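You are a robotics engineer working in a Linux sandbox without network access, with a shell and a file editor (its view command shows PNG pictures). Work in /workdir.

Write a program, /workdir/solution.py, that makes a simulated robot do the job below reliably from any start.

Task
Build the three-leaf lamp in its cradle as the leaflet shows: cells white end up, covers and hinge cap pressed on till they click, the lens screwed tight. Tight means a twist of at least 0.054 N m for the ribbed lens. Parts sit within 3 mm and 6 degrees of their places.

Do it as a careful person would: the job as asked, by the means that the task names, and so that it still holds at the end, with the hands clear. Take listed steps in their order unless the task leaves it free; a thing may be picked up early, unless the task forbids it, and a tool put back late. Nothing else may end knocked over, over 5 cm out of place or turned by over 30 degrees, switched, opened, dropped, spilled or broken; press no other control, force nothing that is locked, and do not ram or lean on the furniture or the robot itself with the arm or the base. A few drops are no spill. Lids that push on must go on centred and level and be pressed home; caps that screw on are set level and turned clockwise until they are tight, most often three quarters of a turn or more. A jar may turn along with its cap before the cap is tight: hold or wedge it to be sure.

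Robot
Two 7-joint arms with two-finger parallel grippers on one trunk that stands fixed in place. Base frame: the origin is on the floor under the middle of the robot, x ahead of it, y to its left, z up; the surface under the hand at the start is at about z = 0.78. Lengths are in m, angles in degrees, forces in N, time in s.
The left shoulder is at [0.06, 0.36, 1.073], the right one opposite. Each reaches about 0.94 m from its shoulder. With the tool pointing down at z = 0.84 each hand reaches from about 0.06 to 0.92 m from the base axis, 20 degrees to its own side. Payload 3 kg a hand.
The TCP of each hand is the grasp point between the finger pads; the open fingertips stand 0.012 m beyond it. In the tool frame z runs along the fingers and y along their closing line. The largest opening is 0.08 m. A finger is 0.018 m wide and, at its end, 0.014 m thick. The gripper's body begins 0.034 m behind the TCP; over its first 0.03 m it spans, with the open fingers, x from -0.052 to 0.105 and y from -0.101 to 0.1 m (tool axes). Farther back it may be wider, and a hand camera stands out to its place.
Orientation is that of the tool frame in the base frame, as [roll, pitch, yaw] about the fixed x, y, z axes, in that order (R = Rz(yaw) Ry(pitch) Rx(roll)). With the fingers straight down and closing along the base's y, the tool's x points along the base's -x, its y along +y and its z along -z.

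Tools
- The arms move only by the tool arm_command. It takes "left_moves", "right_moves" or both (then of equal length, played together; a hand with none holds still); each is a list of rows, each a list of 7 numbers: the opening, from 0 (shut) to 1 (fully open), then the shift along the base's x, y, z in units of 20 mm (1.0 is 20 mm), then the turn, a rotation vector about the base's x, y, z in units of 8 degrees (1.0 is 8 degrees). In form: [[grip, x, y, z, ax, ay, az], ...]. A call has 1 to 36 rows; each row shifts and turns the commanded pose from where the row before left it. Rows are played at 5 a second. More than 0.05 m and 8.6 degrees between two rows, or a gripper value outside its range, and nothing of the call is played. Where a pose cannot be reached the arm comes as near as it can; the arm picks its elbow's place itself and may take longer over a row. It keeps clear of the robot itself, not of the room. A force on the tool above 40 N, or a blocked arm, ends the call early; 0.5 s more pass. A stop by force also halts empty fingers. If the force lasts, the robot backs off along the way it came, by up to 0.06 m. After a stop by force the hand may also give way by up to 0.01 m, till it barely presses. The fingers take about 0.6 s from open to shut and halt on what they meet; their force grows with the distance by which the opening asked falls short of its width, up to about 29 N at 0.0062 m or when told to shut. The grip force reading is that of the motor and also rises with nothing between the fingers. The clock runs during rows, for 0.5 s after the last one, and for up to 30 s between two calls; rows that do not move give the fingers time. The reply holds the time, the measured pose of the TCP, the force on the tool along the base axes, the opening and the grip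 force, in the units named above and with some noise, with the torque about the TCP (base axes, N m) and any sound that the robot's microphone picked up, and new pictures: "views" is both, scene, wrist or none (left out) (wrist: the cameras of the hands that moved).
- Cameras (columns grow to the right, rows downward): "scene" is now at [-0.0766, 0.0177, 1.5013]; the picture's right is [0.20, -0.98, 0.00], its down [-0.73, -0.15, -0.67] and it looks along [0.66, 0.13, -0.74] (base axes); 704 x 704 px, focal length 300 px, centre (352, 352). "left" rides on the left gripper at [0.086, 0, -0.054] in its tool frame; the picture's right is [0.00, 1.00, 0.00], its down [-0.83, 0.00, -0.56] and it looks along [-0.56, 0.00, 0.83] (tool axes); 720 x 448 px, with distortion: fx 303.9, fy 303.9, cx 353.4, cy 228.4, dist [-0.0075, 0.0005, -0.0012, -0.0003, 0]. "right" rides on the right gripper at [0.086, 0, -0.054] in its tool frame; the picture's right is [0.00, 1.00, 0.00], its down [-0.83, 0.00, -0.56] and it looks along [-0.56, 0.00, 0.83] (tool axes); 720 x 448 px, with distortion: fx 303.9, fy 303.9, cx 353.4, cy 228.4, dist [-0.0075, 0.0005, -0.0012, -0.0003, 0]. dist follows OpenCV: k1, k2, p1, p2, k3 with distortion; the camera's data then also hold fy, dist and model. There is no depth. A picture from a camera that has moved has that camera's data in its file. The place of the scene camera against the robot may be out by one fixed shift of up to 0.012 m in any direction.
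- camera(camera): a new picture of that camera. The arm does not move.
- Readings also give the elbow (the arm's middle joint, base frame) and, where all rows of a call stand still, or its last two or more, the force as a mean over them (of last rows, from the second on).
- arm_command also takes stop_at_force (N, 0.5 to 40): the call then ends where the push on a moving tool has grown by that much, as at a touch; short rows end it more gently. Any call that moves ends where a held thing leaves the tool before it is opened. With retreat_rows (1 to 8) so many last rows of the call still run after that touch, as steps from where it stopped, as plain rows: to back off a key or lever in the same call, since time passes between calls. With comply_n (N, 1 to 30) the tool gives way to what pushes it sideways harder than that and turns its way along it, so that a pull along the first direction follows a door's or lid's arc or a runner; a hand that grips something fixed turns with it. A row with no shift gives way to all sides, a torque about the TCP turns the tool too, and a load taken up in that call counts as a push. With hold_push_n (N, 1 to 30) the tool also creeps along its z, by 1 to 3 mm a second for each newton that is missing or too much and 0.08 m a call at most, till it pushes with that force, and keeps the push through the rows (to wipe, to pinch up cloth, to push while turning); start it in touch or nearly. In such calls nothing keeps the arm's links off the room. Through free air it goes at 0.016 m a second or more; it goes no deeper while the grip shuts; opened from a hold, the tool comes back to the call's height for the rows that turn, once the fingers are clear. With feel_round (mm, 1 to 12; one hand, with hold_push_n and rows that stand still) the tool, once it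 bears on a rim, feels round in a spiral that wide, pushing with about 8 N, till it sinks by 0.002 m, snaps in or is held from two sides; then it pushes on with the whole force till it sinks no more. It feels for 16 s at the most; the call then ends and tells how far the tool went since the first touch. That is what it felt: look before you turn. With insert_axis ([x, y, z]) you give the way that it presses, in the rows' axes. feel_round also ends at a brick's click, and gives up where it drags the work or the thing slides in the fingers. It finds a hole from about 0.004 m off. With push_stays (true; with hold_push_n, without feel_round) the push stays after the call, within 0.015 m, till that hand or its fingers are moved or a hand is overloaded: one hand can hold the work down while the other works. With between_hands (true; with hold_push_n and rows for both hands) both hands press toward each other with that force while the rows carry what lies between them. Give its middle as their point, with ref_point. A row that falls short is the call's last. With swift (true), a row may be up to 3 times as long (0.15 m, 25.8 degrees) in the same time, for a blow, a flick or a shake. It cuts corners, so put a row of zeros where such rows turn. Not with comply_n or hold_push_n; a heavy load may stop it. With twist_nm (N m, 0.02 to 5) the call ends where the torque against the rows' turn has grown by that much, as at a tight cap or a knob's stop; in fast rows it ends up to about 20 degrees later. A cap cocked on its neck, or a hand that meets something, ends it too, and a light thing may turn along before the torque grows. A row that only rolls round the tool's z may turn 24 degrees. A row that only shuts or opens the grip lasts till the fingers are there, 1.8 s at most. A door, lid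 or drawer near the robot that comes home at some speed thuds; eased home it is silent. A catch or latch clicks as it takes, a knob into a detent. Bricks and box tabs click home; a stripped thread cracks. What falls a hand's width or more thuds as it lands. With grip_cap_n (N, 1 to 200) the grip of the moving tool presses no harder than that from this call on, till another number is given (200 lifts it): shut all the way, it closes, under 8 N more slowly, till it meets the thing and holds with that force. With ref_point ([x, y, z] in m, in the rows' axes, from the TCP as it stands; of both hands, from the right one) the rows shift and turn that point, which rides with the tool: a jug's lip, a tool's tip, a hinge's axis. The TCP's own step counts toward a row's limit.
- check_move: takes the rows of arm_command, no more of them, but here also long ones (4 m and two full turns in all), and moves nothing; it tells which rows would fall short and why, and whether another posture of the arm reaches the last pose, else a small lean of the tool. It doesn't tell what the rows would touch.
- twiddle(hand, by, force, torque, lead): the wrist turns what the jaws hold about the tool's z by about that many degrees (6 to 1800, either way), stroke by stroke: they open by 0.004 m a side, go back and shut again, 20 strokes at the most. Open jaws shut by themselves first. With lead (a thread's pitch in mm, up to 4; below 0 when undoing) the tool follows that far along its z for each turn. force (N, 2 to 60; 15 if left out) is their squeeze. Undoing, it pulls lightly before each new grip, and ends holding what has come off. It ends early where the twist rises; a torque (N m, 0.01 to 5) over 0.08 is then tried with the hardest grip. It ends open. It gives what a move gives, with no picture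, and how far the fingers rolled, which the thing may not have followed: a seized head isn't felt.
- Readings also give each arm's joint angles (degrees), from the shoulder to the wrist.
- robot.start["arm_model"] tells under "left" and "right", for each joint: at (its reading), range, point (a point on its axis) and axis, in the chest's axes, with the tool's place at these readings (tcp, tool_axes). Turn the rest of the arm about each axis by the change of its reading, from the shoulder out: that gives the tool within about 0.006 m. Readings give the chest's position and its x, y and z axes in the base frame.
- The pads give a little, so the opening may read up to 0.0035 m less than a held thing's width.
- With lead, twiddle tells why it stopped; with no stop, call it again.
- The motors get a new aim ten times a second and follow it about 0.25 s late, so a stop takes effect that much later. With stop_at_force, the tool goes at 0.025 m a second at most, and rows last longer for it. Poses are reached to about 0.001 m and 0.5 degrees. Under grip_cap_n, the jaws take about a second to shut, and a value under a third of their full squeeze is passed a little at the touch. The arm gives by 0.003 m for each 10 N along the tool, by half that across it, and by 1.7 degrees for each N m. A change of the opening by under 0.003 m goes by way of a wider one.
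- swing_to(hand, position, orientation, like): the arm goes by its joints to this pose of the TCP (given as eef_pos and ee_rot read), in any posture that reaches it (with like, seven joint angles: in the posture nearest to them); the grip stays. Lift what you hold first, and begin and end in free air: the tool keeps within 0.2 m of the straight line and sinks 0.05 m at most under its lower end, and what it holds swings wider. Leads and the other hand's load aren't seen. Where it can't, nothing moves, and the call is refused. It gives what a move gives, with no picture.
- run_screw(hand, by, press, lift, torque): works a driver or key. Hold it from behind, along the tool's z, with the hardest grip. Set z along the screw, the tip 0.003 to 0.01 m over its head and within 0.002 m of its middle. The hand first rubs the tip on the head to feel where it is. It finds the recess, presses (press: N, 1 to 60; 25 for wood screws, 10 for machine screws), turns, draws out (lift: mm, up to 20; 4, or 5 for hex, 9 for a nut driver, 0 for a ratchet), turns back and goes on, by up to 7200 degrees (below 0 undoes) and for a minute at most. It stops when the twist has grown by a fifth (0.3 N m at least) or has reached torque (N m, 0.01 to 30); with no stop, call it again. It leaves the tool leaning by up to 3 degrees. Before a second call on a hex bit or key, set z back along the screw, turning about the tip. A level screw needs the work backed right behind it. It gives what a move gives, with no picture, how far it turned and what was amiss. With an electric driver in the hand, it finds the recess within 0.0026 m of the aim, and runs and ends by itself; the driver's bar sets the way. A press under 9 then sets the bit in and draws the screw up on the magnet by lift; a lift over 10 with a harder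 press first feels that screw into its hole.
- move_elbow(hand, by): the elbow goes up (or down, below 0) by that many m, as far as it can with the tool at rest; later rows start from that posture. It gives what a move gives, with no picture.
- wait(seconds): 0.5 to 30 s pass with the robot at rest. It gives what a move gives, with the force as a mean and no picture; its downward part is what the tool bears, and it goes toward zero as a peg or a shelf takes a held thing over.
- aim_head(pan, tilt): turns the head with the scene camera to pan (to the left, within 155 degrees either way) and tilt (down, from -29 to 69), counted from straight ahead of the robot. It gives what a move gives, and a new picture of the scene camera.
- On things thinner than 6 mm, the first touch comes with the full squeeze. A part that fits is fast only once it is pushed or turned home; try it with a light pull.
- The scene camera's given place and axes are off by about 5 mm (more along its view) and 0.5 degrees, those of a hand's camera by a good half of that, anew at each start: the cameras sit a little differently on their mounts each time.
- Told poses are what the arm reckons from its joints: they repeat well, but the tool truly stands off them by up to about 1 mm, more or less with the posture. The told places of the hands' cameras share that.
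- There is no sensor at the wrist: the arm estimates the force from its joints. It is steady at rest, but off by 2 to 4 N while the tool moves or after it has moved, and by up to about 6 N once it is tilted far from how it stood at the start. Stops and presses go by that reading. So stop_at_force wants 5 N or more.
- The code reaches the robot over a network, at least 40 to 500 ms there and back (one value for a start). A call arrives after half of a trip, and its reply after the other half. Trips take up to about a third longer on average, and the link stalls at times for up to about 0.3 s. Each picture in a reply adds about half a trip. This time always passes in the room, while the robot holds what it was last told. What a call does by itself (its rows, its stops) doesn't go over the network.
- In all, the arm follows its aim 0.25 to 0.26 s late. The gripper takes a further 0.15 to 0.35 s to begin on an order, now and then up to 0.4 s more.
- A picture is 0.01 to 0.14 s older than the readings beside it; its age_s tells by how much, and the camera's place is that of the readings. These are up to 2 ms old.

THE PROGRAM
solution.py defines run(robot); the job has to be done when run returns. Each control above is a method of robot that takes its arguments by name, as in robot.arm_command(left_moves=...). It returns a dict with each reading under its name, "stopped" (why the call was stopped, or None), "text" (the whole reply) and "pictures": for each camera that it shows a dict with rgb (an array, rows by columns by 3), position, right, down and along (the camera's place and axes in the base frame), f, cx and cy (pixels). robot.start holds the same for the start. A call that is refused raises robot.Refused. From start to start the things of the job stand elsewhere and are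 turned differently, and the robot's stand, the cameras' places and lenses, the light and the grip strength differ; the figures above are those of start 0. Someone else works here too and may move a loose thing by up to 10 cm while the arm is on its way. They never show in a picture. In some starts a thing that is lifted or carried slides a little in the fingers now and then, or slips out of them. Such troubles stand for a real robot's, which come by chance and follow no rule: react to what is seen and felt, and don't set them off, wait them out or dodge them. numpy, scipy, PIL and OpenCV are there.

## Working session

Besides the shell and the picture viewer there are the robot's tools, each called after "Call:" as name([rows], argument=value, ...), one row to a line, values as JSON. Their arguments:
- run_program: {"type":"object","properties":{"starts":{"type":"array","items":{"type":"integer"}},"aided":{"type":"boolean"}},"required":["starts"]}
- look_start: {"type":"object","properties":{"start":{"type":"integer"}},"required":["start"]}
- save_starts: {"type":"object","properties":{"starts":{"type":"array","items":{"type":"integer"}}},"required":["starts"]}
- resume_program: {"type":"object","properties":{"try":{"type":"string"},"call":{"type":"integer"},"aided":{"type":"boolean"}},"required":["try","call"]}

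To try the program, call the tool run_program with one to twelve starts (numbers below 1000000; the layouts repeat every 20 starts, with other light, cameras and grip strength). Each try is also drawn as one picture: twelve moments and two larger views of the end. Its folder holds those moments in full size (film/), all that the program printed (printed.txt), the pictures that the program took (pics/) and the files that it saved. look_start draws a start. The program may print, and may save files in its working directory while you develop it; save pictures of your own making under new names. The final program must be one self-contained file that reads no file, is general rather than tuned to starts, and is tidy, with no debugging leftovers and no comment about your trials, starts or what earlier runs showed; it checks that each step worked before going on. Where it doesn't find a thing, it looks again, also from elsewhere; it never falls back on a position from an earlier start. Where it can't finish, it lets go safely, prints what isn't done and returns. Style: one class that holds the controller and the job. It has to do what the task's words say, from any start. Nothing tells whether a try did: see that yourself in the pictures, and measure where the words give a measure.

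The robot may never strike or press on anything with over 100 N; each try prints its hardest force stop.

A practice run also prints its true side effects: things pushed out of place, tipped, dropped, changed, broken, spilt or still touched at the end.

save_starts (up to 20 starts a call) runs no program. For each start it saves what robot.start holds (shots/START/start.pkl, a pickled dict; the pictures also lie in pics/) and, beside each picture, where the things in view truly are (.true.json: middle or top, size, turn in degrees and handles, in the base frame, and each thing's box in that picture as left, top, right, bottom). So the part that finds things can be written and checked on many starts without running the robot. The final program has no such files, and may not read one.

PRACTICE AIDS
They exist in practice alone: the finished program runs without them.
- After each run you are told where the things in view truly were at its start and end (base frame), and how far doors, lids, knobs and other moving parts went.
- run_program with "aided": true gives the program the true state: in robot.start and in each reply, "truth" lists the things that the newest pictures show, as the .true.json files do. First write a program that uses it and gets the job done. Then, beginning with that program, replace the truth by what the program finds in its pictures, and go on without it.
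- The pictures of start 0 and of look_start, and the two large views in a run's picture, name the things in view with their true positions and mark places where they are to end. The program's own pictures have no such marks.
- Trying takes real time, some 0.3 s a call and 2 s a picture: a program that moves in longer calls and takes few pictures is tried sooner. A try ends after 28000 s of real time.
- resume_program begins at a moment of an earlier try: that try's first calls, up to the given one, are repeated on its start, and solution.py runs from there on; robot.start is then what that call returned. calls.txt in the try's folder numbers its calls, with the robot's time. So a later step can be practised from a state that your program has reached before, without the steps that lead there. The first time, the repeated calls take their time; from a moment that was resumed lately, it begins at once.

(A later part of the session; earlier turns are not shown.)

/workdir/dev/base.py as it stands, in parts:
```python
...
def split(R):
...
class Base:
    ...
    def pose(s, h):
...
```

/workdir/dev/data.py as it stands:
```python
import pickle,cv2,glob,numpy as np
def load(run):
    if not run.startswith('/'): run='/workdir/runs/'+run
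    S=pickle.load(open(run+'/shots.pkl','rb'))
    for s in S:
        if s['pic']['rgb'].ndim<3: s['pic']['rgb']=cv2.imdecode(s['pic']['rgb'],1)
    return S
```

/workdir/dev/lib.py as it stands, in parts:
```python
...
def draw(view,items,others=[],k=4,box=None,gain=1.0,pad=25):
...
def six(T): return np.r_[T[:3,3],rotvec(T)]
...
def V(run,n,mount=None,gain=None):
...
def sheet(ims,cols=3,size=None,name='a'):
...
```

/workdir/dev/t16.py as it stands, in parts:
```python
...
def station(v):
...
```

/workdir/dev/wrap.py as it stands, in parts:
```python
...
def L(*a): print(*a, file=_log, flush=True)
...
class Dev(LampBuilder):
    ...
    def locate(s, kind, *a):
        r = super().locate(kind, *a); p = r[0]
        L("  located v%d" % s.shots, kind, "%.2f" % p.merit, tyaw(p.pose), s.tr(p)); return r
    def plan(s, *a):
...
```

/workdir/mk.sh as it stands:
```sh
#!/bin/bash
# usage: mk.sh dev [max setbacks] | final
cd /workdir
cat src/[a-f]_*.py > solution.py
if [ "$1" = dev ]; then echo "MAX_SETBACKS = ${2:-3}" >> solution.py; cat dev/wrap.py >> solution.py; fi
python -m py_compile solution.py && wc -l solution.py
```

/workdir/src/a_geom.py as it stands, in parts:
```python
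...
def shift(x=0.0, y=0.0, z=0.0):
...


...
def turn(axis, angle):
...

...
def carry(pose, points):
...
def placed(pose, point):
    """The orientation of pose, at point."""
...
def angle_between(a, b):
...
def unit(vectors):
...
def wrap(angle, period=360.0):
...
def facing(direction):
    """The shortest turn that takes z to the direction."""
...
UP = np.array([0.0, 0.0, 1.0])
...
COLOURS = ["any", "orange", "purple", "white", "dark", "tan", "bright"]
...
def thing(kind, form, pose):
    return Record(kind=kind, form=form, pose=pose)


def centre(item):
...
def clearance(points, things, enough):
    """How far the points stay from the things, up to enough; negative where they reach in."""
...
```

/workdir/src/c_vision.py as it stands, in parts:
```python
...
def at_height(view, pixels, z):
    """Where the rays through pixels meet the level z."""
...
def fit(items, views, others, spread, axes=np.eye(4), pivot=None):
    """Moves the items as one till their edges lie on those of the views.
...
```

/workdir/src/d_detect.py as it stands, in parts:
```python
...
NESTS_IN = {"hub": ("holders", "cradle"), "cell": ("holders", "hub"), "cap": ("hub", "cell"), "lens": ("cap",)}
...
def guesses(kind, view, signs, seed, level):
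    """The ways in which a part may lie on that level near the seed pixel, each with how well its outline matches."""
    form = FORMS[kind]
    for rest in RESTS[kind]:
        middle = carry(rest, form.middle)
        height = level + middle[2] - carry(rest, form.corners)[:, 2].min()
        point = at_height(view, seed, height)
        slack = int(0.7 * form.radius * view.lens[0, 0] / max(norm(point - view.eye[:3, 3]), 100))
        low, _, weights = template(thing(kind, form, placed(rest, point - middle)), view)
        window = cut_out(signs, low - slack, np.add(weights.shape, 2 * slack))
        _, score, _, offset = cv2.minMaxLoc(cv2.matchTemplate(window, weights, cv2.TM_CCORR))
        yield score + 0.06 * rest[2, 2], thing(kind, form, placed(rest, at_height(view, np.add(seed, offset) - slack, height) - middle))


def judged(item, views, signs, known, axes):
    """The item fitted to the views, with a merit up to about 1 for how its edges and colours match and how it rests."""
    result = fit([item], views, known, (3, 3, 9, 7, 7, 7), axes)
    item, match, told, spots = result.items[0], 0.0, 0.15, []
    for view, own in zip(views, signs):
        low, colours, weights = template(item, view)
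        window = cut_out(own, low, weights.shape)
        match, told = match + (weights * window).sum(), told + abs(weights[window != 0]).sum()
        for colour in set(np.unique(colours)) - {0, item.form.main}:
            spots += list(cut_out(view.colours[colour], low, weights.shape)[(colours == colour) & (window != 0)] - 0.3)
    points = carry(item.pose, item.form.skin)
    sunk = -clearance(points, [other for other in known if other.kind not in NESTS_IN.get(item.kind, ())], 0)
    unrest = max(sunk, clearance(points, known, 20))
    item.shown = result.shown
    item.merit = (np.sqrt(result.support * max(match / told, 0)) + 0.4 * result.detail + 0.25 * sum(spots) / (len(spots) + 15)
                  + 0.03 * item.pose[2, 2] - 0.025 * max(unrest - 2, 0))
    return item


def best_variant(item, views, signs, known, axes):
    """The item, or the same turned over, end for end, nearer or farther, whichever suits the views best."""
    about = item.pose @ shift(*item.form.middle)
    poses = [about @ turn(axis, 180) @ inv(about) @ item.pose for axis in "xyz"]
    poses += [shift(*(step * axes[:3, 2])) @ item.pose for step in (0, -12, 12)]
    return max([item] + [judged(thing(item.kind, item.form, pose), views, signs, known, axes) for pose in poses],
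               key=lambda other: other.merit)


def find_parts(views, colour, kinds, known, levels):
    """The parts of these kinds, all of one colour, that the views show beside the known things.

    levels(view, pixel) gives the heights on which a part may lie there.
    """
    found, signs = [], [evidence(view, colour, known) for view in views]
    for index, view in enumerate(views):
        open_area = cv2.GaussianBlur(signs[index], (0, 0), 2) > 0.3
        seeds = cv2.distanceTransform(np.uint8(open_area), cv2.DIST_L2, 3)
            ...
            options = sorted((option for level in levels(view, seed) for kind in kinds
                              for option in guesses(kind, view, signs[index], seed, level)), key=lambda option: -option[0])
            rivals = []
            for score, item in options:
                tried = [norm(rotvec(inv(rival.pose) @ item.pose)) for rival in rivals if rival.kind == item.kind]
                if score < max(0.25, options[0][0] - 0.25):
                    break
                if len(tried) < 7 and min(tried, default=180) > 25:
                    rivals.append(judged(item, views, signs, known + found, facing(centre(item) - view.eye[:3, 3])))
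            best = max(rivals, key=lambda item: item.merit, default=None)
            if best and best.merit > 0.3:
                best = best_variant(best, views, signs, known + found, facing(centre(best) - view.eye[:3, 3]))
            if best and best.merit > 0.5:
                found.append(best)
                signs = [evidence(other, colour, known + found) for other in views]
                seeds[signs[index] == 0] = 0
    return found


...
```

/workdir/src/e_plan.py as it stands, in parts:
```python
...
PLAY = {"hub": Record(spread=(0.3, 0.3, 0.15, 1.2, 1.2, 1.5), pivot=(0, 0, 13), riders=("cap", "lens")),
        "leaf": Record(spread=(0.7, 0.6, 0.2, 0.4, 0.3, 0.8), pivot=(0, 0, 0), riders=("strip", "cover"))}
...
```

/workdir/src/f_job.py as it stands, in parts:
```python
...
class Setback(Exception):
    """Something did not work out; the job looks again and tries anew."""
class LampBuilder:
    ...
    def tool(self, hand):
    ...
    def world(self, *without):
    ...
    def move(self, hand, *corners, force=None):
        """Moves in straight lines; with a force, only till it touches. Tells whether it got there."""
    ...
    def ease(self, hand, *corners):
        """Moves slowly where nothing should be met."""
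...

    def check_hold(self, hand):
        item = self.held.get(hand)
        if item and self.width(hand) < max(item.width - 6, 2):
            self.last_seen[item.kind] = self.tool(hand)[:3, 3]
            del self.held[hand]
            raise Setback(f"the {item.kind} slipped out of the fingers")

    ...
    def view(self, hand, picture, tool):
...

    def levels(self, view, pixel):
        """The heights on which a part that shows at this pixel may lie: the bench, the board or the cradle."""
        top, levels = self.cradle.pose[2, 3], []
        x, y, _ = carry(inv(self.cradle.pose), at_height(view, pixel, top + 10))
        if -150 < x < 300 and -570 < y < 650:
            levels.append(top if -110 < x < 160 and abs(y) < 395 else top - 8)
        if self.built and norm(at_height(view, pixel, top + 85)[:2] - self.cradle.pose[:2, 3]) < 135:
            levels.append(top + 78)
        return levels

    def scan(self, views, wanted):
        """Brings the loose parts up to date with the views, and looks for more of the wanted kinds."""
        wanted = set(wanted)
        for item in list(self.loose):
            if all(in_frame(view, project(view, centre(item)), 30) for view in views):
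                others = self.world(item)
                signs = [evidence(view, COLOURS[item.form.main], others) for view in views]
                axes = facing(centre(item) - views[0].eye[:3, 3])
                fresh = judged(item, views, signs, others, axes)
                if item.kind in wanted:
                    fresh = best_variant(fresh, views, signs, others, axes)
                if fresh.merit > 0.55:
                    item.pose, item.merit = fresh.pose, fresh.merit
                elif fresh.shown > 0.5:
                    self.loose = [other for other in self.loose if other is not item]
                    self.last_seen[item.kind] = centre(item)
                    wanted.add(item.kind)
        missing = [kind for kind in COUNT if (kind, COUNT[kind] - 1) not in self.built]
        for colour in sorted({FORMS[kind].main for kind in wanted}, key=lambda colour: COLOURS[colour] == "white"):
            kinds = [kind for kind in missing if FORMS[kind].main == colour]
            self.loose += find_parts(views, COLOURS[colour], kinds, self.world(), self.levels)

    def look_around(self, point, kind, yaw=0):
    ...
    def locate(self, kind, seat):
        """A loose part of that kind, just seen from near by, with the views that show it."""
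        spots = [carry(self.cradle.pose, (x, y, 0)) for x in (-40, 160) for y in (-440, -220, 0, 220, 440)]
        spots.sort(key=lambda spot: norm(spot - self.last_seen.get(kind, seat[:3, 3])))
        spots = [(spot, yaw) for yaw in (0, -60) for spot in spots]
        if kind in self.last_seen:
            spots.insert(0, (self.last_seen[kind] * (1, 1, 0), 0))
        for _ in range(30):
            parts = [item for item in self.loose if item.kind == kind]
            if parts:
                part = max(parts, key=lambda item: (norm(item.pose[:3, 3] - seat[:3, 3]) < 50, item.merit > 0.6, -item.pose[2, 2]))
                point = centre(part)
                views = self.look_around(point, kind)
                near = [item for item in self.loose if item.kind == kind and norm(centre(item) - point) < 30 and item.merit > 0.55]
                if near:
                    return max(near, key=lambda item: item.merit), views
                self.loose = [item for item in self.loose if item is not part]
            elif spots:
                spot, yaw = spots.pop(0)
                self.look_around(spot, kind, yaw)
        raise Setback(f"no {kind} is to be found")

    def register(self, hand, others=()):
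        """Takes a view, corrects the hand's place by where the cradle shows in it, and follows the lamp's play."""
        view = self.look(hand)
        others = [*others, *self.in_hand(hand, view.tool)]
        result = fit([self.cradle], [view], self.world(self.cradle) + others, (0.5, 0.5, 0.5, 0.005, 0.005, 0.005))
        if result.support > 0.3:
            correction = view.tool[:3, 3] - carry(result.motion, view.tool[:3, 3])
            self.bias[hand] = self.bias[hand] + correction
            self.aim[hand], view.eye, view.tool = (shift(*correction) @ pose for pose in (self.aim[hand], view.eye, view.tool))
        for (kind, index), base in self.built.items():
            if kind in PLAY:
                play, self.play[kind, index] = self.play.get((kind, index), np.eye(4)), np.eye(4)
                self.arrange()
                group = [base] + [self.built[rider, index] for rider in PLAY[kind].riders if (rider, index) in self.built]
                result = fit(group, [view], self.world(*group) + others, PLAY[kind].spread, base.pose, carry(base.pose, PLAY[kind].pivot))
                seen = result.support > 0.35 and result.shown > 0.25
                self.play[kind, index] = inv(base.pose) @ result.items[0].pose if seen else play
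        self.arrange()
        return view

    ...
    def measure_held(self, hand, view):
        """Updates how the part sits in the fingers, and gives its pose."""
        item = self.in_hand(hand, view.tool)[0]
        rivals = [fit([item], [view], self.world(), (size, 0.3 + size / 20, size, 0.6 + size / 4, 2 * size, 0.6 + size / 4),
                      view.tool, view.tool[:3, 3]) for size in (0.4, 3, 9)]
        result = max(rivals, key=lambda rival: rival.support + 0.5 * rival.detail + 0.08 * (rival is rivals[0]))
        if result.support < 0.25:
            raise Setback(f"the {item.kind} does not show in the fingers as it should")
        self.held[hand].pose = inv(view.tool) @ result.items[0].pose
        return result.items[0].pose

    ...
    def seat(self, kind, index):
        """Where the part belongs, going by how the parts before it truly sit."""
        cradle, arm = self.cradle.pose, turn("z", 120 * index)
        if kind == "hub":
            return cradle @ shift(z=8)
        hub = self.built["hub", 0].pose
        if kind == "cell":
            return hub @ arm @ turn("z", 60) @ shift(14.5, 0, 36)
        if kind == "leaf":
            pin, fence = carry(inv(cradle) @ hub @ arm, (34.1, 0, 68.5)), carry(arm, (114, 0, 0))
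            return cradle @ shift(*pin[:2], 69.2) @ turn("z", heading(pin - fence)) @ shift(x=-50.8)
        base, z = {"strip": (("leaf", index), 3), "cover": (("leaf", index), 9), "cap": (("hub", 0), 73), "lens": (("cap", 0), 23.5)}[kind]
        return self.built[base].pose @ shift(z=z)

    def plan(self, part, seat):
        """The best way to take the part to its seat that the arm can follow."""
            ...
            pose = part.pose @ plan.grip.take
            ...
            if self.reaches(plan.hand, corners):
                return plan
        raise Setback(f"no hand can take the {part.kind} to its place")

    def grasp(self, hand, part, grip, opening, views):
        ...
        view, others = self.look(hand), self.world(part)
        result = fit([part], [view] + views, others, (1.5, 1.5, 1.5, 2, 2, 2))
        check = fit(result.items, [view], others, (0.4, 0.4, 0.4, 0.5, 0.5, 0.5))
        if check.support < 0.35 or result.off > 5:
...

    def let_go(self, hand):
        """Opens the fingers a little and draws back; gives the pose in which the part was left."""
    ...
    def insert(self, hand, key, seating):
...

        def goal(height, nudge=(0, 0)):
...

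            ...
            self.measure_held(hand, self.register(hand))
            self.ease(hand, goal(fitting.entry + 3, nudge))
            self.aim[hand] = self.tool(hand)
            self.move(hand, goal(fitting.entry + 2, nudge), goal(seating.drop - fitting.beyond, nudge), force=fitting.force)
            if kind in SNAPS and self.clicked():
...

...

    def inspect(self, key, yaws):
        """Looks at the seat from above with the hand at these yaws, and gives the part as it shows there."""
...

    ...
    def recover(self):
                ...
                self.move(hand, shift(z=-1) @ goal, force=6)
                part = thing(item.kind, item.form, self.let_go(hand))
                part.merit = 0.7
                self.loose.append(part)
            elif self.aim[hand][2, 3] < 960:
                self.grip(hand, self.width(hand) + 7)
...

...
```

View /workdir/v/a.png

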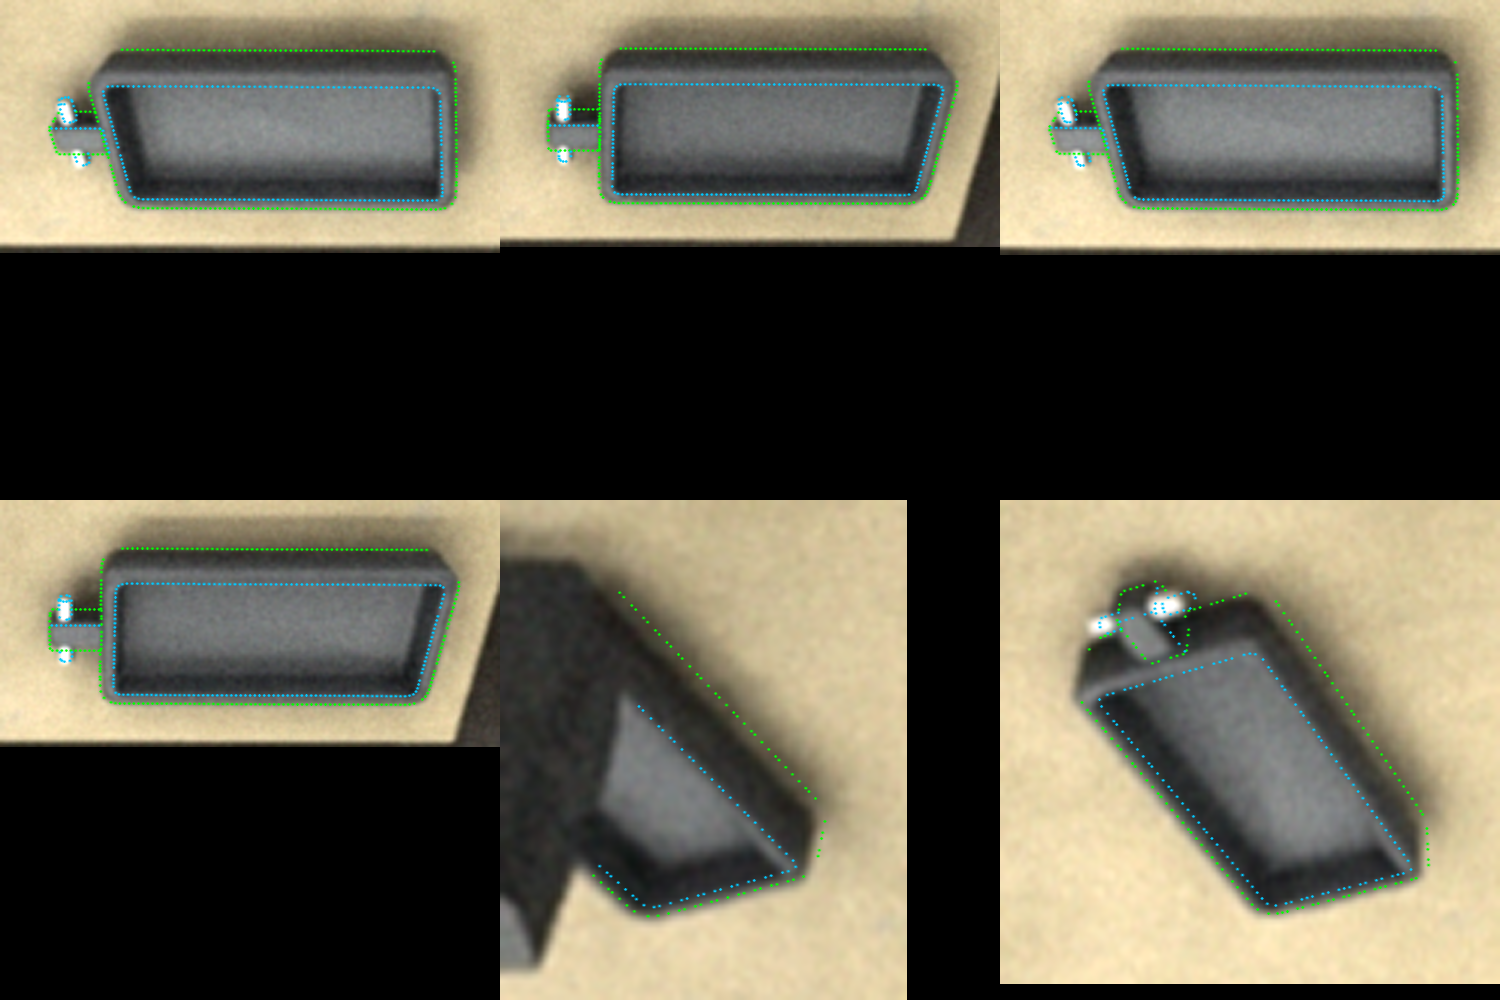

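```bash
cd /workdir/dev; cat > t24.py <<'EOF'
from lib import *
run=int(sys.argv[1]); ims=[]
for n in map(int,sys.argv[2:]):
    v=V(run,n); it=v.held[0]
    r=fit([it],[v],v.world,(2,0.5,2,3,4,1.5),v.tool,v.tool[:3,3]); r=fit(r.items,[v],v.world,(2,0.5,2,3,4,1.5),v.tool,v.tool[:3,3])
    p=r.items[0].pose; t=min([t for t in v.truth if t['name'].endswith(it.kind)],key=lambda t:norm(np.array(t['centre'])*1000-centre(it)))
    d=carry(p,(it.form.low+it.form.high)/2)-np.array(t['centre'])*1000
    print(n,it.kind,'tool in part',(inv(p)@v.tool)[:3,3],(inv(p)@v.tool)[:3,2]*57.3,'s %.2f %.2f'%(r.support,r.detail),'e-t(tool)',v.tool[:3,:3].T@d,'tilt %.1f/%d'%(angle_between(p[:3,2],UP),t['tilt']))
    ims.append(draw(v,r.items,v.world,k=520,pad=12,gain=1.2))
sheet(ims[::max(1,len(ims)//3)][:3],3)
EOF
python t24.py 16 48 49 50 55 56 57 58 59 60 61 62 63
```

```text
48 leaf tool in part [ 0.    0.26 17.51] [  0.54  -2.67 -57.24] s 0.75 0.31 e-t(tool) [-0.21 -0.44  0.14] tilt 2.8/3
49 leaf tool in part [ 0.01  0.33 17.6 ] [  0.69  -2.89 -57.22] s 0.70 0.28 e-t(tool) [-0.9   0.48 -0.01] tilt 2.5/2
50 leaf tool in part [-0.02  0.34 17.64] [  0.97  -2.81 -57.22] s 0.74 0.27 e-t(tool) [-0.69  0.19  0.29] tilt 1.3/1
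55 leaf tool in part [-1.55 -0.39 17.18] [ -0.14   3.27 -57.21] s 0.70 0.19 e-t(tool) [-0.56 -0.17  0.41] tilt 3.3/4
56 leaf tool in part [-1.63 -0.36 17.15] [ -0.06   3.21 -57.21] s 0.68 0.19 e-t(tool) [-0.1  -0.23 -0.67] tilt 0.6/1
57 leaf tool in part [-1.47 -0.39 17.11] [ -0.08   3.4  -57.2 ] s 0.66 0.19 e-t(tool) [-0.09 -0.34 -0.28] tilt 0.2/0
58 leaf tool in part [-1.71 -0.45 17.17] [ -0.     3.76 -57.18] s 0.69 0.21 e-t(tool) [-0.18 -0.31 -0.59] tilt 0.7/1
59 leaf tool in part [-1.31 -0.35 16.95] [ -1.46   2.96 -57.2 ] s 0.63 0.25 e-t(tool) [ 0.16 -0.66 -0.24] tilt 1.3/1
60 leaf tool in part [-1.5  -0.29 17.11] [ -1.27   2.71 -57.22] s 0.67 0.23 e-t(tool) [-0.54 -0.14 -0.02] tilt 1.0/1
61 leaf tool in part [-1.26 -0.33 16.99] [ -2.04   2.9  -57.19] s 0.65 0.25 e-t(tool) [-0.27 -0.14  0.41] tilt 1.2/1
62 leaf tool in part [-1.23 -0.33 17.06] [ -1.85   2.88 -57.2 ] s 0.65 0.23 e-t(tool) [0.38 0.06 0.11] tilt 0.2/0
63 leaf tool in part [-1.25 -0.31 17.03] [ -1.83   2.81 -57.2 ] s 0.67 0.24 e-t(tool) [-0.03 -0.54 -0.49] tilt 0.3/0
```

```bash
cd /workdir/dev; cat > t25.py <<'EOF'
from lib import *
run=int(sys.argv[1]); ims=[]
for n in map(int,sys.argv[2:]):
    v=V(run,n); C=v.station[0]
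    others=[o for o in v.world if o is not C]+v.held
    r0=fit([C],[v],others,(0.5,)*3+(0.005,)*3); v.eye=inv(r0.motion)@v.eye; v.fingers=[thing(f.kind,f.form,inv(r0.motion)@f.pose) for f in v.fingers]
    for h in v.held: h.pose=inv(r0.motion)@h.pose
    hub=v.built['hub',0]; hub.pose=C.pose@shift(z=8)
    others=[o for o in v.world if o is not hub]+v.held
    r=fit([hub],[v],others,PLAY['hub'].spread,hub.pose,carry(hub.pose,(0,0,13)))
    print(n,six(r0.motion)[:3],'%.2f'%r0.support,six(inv(hub.pose)@r.items[0].pose),'%.2f %.2f shown %.2f'%(r.support,r.detail,r.shown))
    im=draw(v,r.items+[C],[o for o in others if o is not C],k=1.25,box=(60,0,660,448),gain=1.1); ims.append(im)
sheet(ims,2)
EOF
python t25.py 16 48 49 56 60
```

```text
48 [0.2  0.13 0.05] 0.66 [ 0.03  0.08  0.02  0.25 -0.3   0.28] 0.47 0.07 shown 0.08
49 [-0.19 -0.22  0.19] 0.63 [ 0.29  0.09  0.08  0.41 -1.08 -0.04] 0.58 0.15 shown 0.38
56 [-0.15 -0.07  0.01] 0.60 [-0.17  0.13  0.16  1.3   0.79  0.21] 0.65 0.18 shown 0.29
60 [ 0.05 -0.01  0.29] 0.51 [-0.15  0.1   0.18  1.39  0.8   0.74] 0.65 0.17 shown 0.30
```

View /workdir/v/a.png

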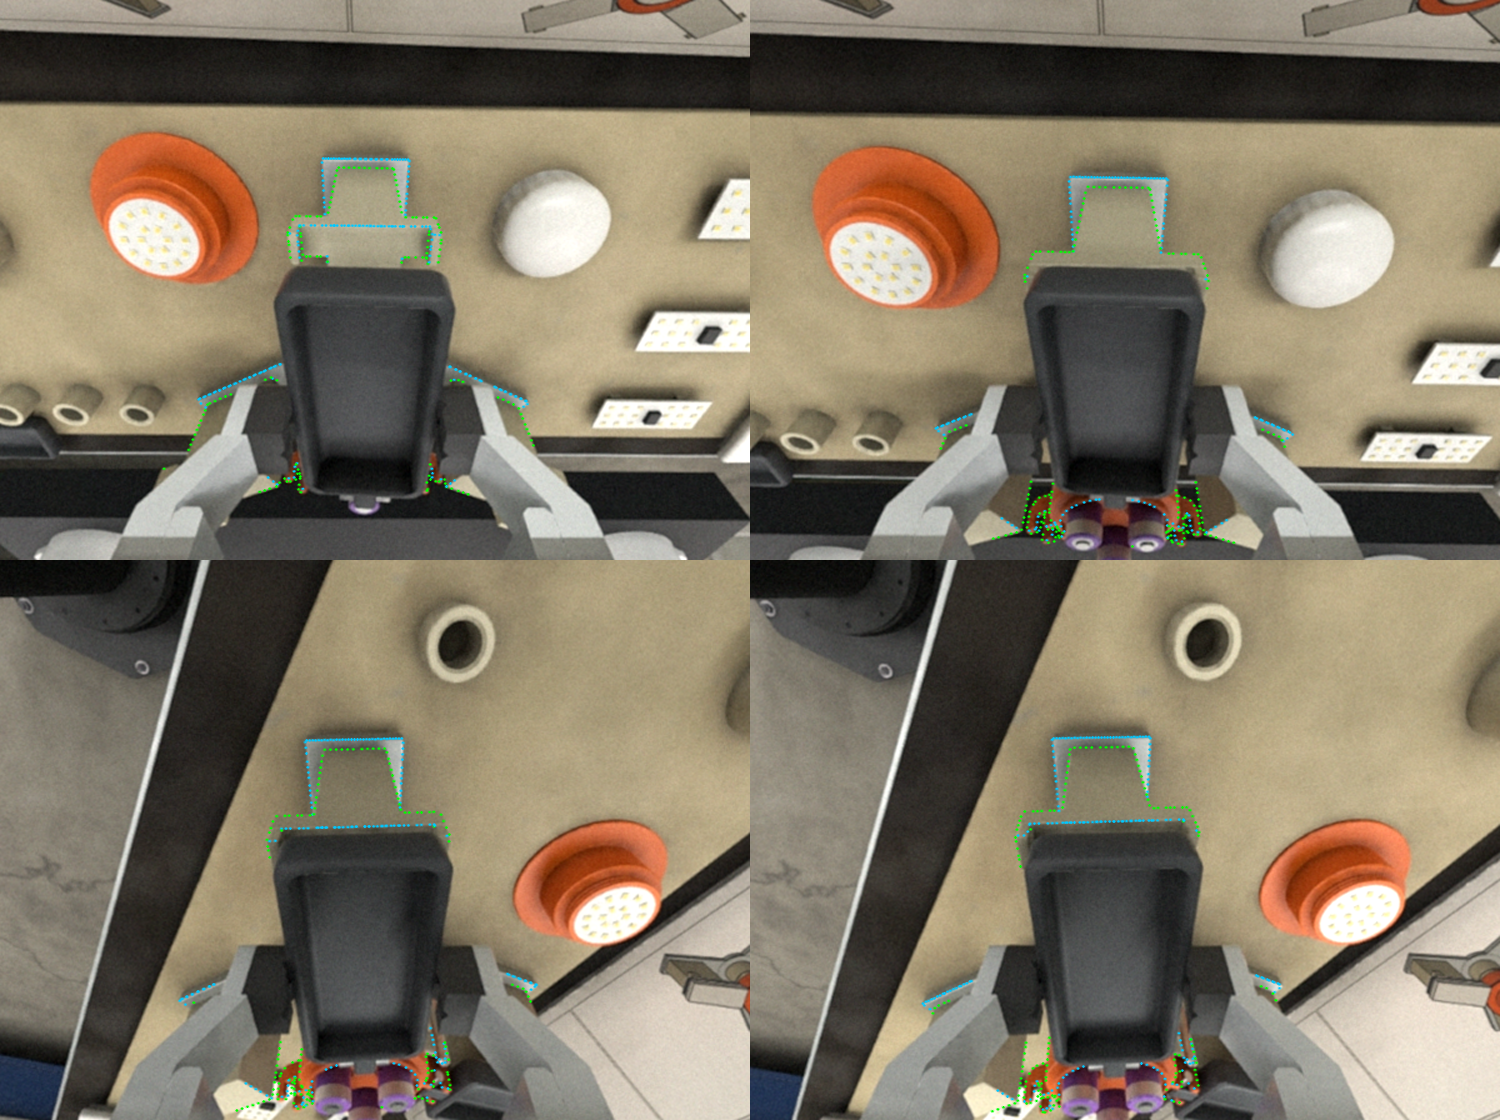

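```bash
cd /workdir; python - <<'EOF'
p='src/d_detect.py'; s=open(p).read()
s=s.replace('''def judged(item, views, signs, known, axes):
    """The item fitted to the views, with a merit up to about 1 for how its edges and colours match and how it rests."""
    result = fit([item], views, known, (3, 3, 9, 7, 7, 7), axes)
''','''def judged(item, views, signs, known, eye, flat=False):
    """The item fitted to the views, with a merit up to about 1 for how its edges and colours match and how it rests."""
    freedom = [(3, 3, 0.2, 0.15, 0.15, 5)] if flat else [(3, 3, 9, 7, 7, 7), facing(centre(item) - eye)]
    result = fit([item], views, known, *freedom)
''')
s=s.replace('''    item.shown = result.shown
''','''    item.shown, item.flat = result.shown, flat
''').replace('''+ 0.03 * item.pose[2, 2] - 0.025 * max(unrest - 2, 0))''','''+ 0.03 * item.pose[2, 2] + 0.07 * flat - 0.025 * max(unrest - 2, 0))''')
a=s.index("def best_variant("); b=s.index("def find_parts(")
s=s[:a]+'''def turned_over(item):
    about = item.pose @ shift(*item.form.middle)
    return [about @ turn(axis, 180) @ inv(about) @ item.pose for axis in ("x" if item.kind != "leaf" else "xyz")]


def laid_flat(item, poses, eye, known):
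    """Those poses, made level and moved along the line of sight till the part rests on something known."""
    top = known[0].pose[2, 3]
    for pose in poses:
        rest = inv(facing(pose[:3, 2] * np.sign(pose[2, 2]))) @ placed(pose, (0, 0, 0))
        middle, ray = carry(rest, item.form.middle), carry(pose, item.form.middle) - eye
        for level in top + np.array([-8, 0, 9.5][:2 + (item.kind == "strip")]):
            height = level + middle[2] - carry(rest, item.form.corners)[:, 2].min()
            flat = placed(rest, eye + ray * (height - eye[2]) / ray[2] - middle)
            if abs(pose[2, 2]) > 0.9 and abs(height - eye[2] - ray[2]) < 16 and unrest(thing(item.kind, item.form, flat), known) < 3:
                yield flat


def best_variant(item, views, signs, known, eye):
    """The item, or the same turned over, end for end, nearer, farther or lying flat, whichever suits the views best."""
    def best(poses, flat):
        return max([item] + [judged(thing(item.kind, item.form, pose), views, signs, known, eye, flat) for pose in poses],
                   key=lambda other: other.merit)

    item = best(turned_over(item) + [shift(*(step * unit(centre(item) - eye))) @ item.pose for step in (0, -12, 12)], False)
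    return best(laid_flat(item, [item.pose] + turned_over(item), eye, known), True)


'''+s[b:]
s=s.replace('''    points = carry(item.pose, item.form.skin)
    sunk = -clearance(points, [other for other in known if other.kind not in NESTS_IN.get(item.kind, ())], 0)
    unrest = max(sunk, clearance(points, known, 20))
''','').replace("0.025 * max(unrest - 2, 0))","0.025 * max(unrest(item, known) - 2, 0))")
s=s.replace('''def judged(item''','''def unrest(item, known):
    """How far the item floats above the known things or sinks into them."""
    points = carry(item.pose, item.form.skin)
    sunk = -clearance(points, [other for other in known if other.kind not in NESTS_IN.get(item.kind, ())], 0)
    return max(sunk, clearance(points, known, 20))


def judged(item''')
s=s.replace("facing(centre(item) - view.eye[:3, 3])","view.eye[:3, 3]").replace("facing(centre(best) - view.eye[:3, 3])","view.eye[:3, 3]")
open(p,'w').write(s)

p='src/f_job.py'; s=open(p).read()
s=s.replace('''                axes = facing(centre(item) - views[0].eye[:3, 3])
                fresh = judged(item, views, signs, others, axes)
                if item.kind in wanted:
                    fresh = best_variant(fresh, views, signs, others, axes)
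                if fresh.merit > 0.55:
                    item.pose, item.merit = fresh.pose, fresh.merit
''','''                fresh = judged(item, views, signs, others, views[0].eye[:3, 3], item.flat)
                if item.kind in wanted or fresh.merit < item.merit - 0.2:
                    fresh = best_variant(fresh, views, signs, others, views[0].eye[:3, 3])
                if fresh.merit > 0.55:
                    item.pose, item.merit, item.flat = fresh.pose, fresh.merit, fresh.flat
''')
s=s.replace("if -150 < x < 300 and -570 < y < 650:","if -132 < x < 320 and -570 < y < 700:")
s=s.replace("key=lambda item: (norm(item.pose[:3, 3] - seat[:3, 3]) < 50, item.merit > 0.6, -item.pose[2, 2]))","key=lambda item: item.merit - 0.3 * item.refusals + (norm(item.pose[:3, 3] - seat[:3, 3]) < 50))")
s=s.replace('''        raise Setback(f"no hand can take''','''        part.refusals += 1
        raise Setback(f"no hand can take''')
s=s.replace("result = fit([part], [view] + views, others, (1.5, 1.5, 1.5, 2, 2, 2))","freedom = np.array((1.5, 1.5, 0.2, 0.15, 0.15, 2) if part.flat else (1.5, 1.5, 1.5, 2, 2, 2))\n        result = fit([part], [view] + views, others, freedom)")
s=s.replace("check = fit(result.items, [view], others, (0.4, 0.4, 0.4, 0.5, 0.5, 0.5))","check = fit(result.items, [view], others, freedom / 4)")
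s=s.replace('''(size, 0.3 + size / 20, size, 0.6 + size / 4, 2 * size, 0.6 + size / 4),
                      view.tool, view.tool[:3, 3]) for size in (0.4, 3, 9)]''','''(size, 0.6, size, 3, 2 * size, 2), view.tool, view.tool[:3, 3])
                  for size in (1.2, 4, 10)]''')
s=s.replace("seen = result.support > 0.35 and result.shown > 0.25","seen = result.support > 0.35 and result.shown > 0.45")
s=s.replace("return cradle @ shift(z=8)","return cradle @ shift(z=8.6)")
s=s.replace('''    def check_hold(self, hand):''','''    def home_in(self, hand, goal):
        """Comes to the goal as exactly as the friction in the joints allows."""
        for _ in range(4):
            self.ease(hand, goal)
            if norm(self.tool(hand)[:2, 3] - goal[:2, 3]) < 0.3:
                break
        self.aim[hand] = self.tool(hand)

    def check_hold(self, hand):''')
s=s.replace('''            self.ease(hand, goal(fitting.entry + 3, nudge))
            self.aim[hand] = self.tool(hand)
            self.move(hand, goal(fitting.entry + 2, nudge), goal(seating.drop''','''            self.home_in(hand, goal(fitting.entry + 2, nudge))
            self.move(hand, goal(seating.drop''')
s=s.replace('''                part = thing(item.kind, item.form, self.let_go(hand))
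                part.merit = 0.7
                self.loose.append(part)
''','''                self.loose.append(thing(item.kind, item.form, self.let_go(hand)))
''')
open(p,'w').write(s)
p='src/a_geom.py'; s=open(p).read()
s=s.replace("return Record(kind=kind, form=form, pose=pose)","return Record(kind=kind, form=form, pose=pose, merit=0.7, flat=False, refusals=0)")
open(p,'w').write(s)
p='dev/wrap.py'; s=open(p).read()
s=s.replace('''    def inspect(''','''    def home_in(s, hand, goal):
        n = s.robot.n; super().home_in(hand, goal); s._goal = goal
        L("   home", s.robot.n - n, six(s.tool(hand) @ inv(goal))[3:], s.tool(hand)[:3, 3] - goal[:3, 3], goal[:3, 3])
    def inspect(''').replace('''"%.2f" % p.merit, tyaw''','''"%.2f" % p.merit, "flat" * p.flat, tyaw''')
open(p,'w').write(s)
EOF
cd dev; cat > t26.py <<'EOF'
from lib import *
import time
class Replay(LampBuilder):
    def __init__(s,v):
        s.station=v.station; s.cradle=v.station[0]; s.built=v.built; s.loose=v.loose; s.last_seen={}
def tr(it,truth):
    c=[t for t in truth if t['name'].split()[-1]==it.kind]
    if not c: return 'NONE'
    bb=centre(it) if it.kind=='hub' else carry(it.pose,(it.form.low+it.form.high)/2)
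    t=min(c,key=lambda t:norm(np.array(t['centre'])*1000-bb)); return '%s t%.1f/%d'%(bb-np.array(t['centre'])*1000,angle_between(it.pose[:3,2],UP),t['tilt'])
if __name__=='__main__':
  for spec in sys.argv[1:]:
    run,n,kind=spec.split(':'); vs=[V(run,int(n)-1),V(run,int(n))]; b=Replay(vs[1]); t0=time.time(); b.scan(vs,[kind]); print(spec,'%.1fs'%(time.time()-t0))
    for it in b.loose:
        if it.kind==kind: print('  ',it.kind,'%.2f'%it.merit,it.flat,centre(it),tr(it,vs[0].truth+vs[1].truth))
EOF
python t26.py 16:42:leaf 16:53:leaf 16:66:leaf 16:21:cell 16:14:hub; cd ..; ./mk.sh dev 4
```

```text
16:42:leaf 1.6s
   leaf 0.99 True [603.2  321.71 794.28] [0.21 0.41 0.28] t0.1/0
   leaf 0.70 False [410.06 281.71 795.03] [-0.79  0.    0.99] t0.8/0
   leaf 1.07 True [507.87 314.74 794.77] [0.08 0.26 0.77] t0.0/0
16:53:leaf 1.4s
   leaf 1.05 True [410.45 281.84 794.25] [-0.45  0.14  0.25] t0.0/0
   leaf 1.01 True [507.21 315.43 794.16] [-0.55  0.87  0.17] t0.1/0
16:66:leaf 2.1s
   leaf 0.93 True [508.11 314.39 794.19] [ 0.32 -0.08  0.19] t0.0/0
   leaf 0.68 False [348.51 313.18 793.94] [-153.64   -5.12    0.17] t56.9/0
   leaf 0.70 False [355.81  57.46 796.16] [-106.15   -4.24  -66.93] t108.2/0
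   leaf 0.70 False [353.7  166.02 787.1 ] [-108.2    91.72  -76.06] t72.3/0
16:21:cell 1.0s
   cell 0.69 True [453.53 199.69 811.95] [ 0.53 -0.31 -1.05] t0.0/0
   cell 0.76 True [453.45 154.14 811.96] [ 0.45 -0.86 -1.04] t0.0/0
   cell 0.72 True [453.58 245.06 811.96] [ 0.58  0.06 -1.04] t0.0/0
16:14:hub 0.7s
   hub 0.97 True [698.39 362.22 817.6 ] [5.39 3.22 0.6 ] t0.1/0
1498 solution.py
```

```bash
cd /workdir; python - <<'EOF'
p='src/f_job.py'; s=open(p).read()
s=s.replace('''        top, levels = self.cradle.pose[2, 3], []
        x, y, _ = carry(inv(self.cradle.pose), at_height(view, pixel, top + 10))
        if -132 < x < 320 and -570 < y < 700:
''','''        top, levels = self.cradle.pose[2, 3], []
        point = at_height(view, pixel, top + 10)
        x, y, _ = carry(inv(self.cradle.pose), point)
        if self.on_bench(point):
''')
s=s.replace('''    def levels(self''','''    def on_bench(self, point):
        x, y, _ = carry(inv(self.cradle.pose), point)
        return -132 < x < 320 and -570 < y < 700

    def levels(self''')
s=s.replace('''            self.loose += find_parts(views, COLOURS[colour], kinds, self.world(), self.levels)
''','''            found = find_parts(views, COLOURS[colour], kinds, self.world(), self.levels)
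            self.loose += [item for item in found if self.on_bench(centre(item))]
''')
open(p,'w').write(s)
EOF
./mk.sh dev 4
```

```text
1504 solution.py
```

Call:
run_program(starts=[13], aided=true)

```text
start 13: the program ran to its end; ended at 677 s after 406 calls; force stops 0; side effects: none; picture: runs/017_start13/film.png
truly, at the start (base frame, m): orange hub middle [0.693, 0.359, 0.817], turned 119.0 degrees; purple cell middle [0.453, 0.245, 0.813], turned -90.0 degrees; grey leaf middle [0.411, 0.288, 0.794], turned -91.0 degrees; light strip middle [0.447, -0.205, 0.8], turned -90.0 degrees; purple cell middle [0.453, 0.2, 0.813], turned -90.0 degrees; grey leaf middle [0.502, 0.312, 0.794], turned 23.0 degrees; light strip middle [0.525, -0.205, 0.8], turned -90.0 degrees; purple cell middle [0.453, 0.155, 0.813], turned -90.0 degrees; grey leaf middle [0.603, 0.315, 0.794], turned 90.0 degrees; light strip middle [0.603, -0.205, 0.8], turned -90.0 degrees; opal cover middle [0.432, -0.304, 0.794], turned 2.0 degrees; opal cover middle [0.55, -0.368, 0.794], turned -1.0 degrees; opal cover middle [0.683, -0.362, 0.791], turned 160.0 degrees; orange hinge cap middle [0.593, 0.096, 0.801], turned -90.0 degrees; ribbed lens middle [0.593, -0.092, 0.801], turned -90.0 degrees; green press button middle [0.796, -0.341, 0.857], slid to -0.0 (shut 0.0, open 0.005)
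truly, at the end (base frame, m): orange hub middle [0.498, -0.006, 0.834], turned 150.0 degrees; grey leaf middle [0.58, 0.0, 0.863], turned 0.0 degrees; grey leaf middle [0.462, 0.07, 0.863], turned 120.0 degrees; grey leaf middle [0.461, -0.068, 0.863], turned -120.0 degrees; opal cover middle [0.587, 0.0, 0.872], turned 1.0 degrees; opal cover middle [0.458, 0.076, 0.872], turned 120.0 degrees; opal cover middle [0.458, -0.074, 0.872], turned -120.0 degrees; orange hinge cap middle [0.501, 0.0, 0.881], turned -106.0 degrees; ribbed lens middle [0.501, 0.0, 0.901], turned -91.0 degrees; battery middle [0.438, -0.63, 0.793], turned -4.0 degrees; driver board middle [0.459, -0.65, 0.786], turned to -0.0 degrees (shut 0.0, open 170.0); driver board middle [0.512, -0.632, 0.786], turned to -0.0 degrees (shut 0.0, open 170.0); battery middle [0.537, -0.654, 0.793], turned 174.0 degrees; battery middle [0.601, -0.63, 0.793], turned 3.0 degrees; driver board middle [0.577, -0.652, 0.786], turned to 0.0 degrees (shut 0.0, open 170.0); driver board middle [0.432, -0.748, 0.786], turned to -0.0 degrees (shut 0.0, open 170.0)
truly, parts that move: green press button slides from 0 (shut) to 5 (open) mm: -0 at the start, -0 to -0 on the way, -0 at the end; battery lead turns from 0 (shut) to 110 (open) degrees: -0 at the start, -0 to -0 on the way, -0 at the end; driver board turns from 0 (shut) to 170 (open) degrees: -0 at the start, -0 to -0 on the way, -0 at the end; driver board turns from 0 (shut) to 170 (open) degrees: -0 at the start, -0 to -0 on the way, -0 at the end; driver board turns from 0 (shut) to 170 (open) degrees: -0 at the start, -0 to -0 on the way, -0 at the end; driver board turns from 0 (shut) to 170 (open) degrees: 0 at the start, 0 to 0 on the way, 0 at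 the end; driver board turns from 0 (shut) to 170 (open) degrees: -0 at the start, -0 to -0 on the way, -0 at the end
setback: the right hand did not get where it was sent (None)
the lamp is built
```

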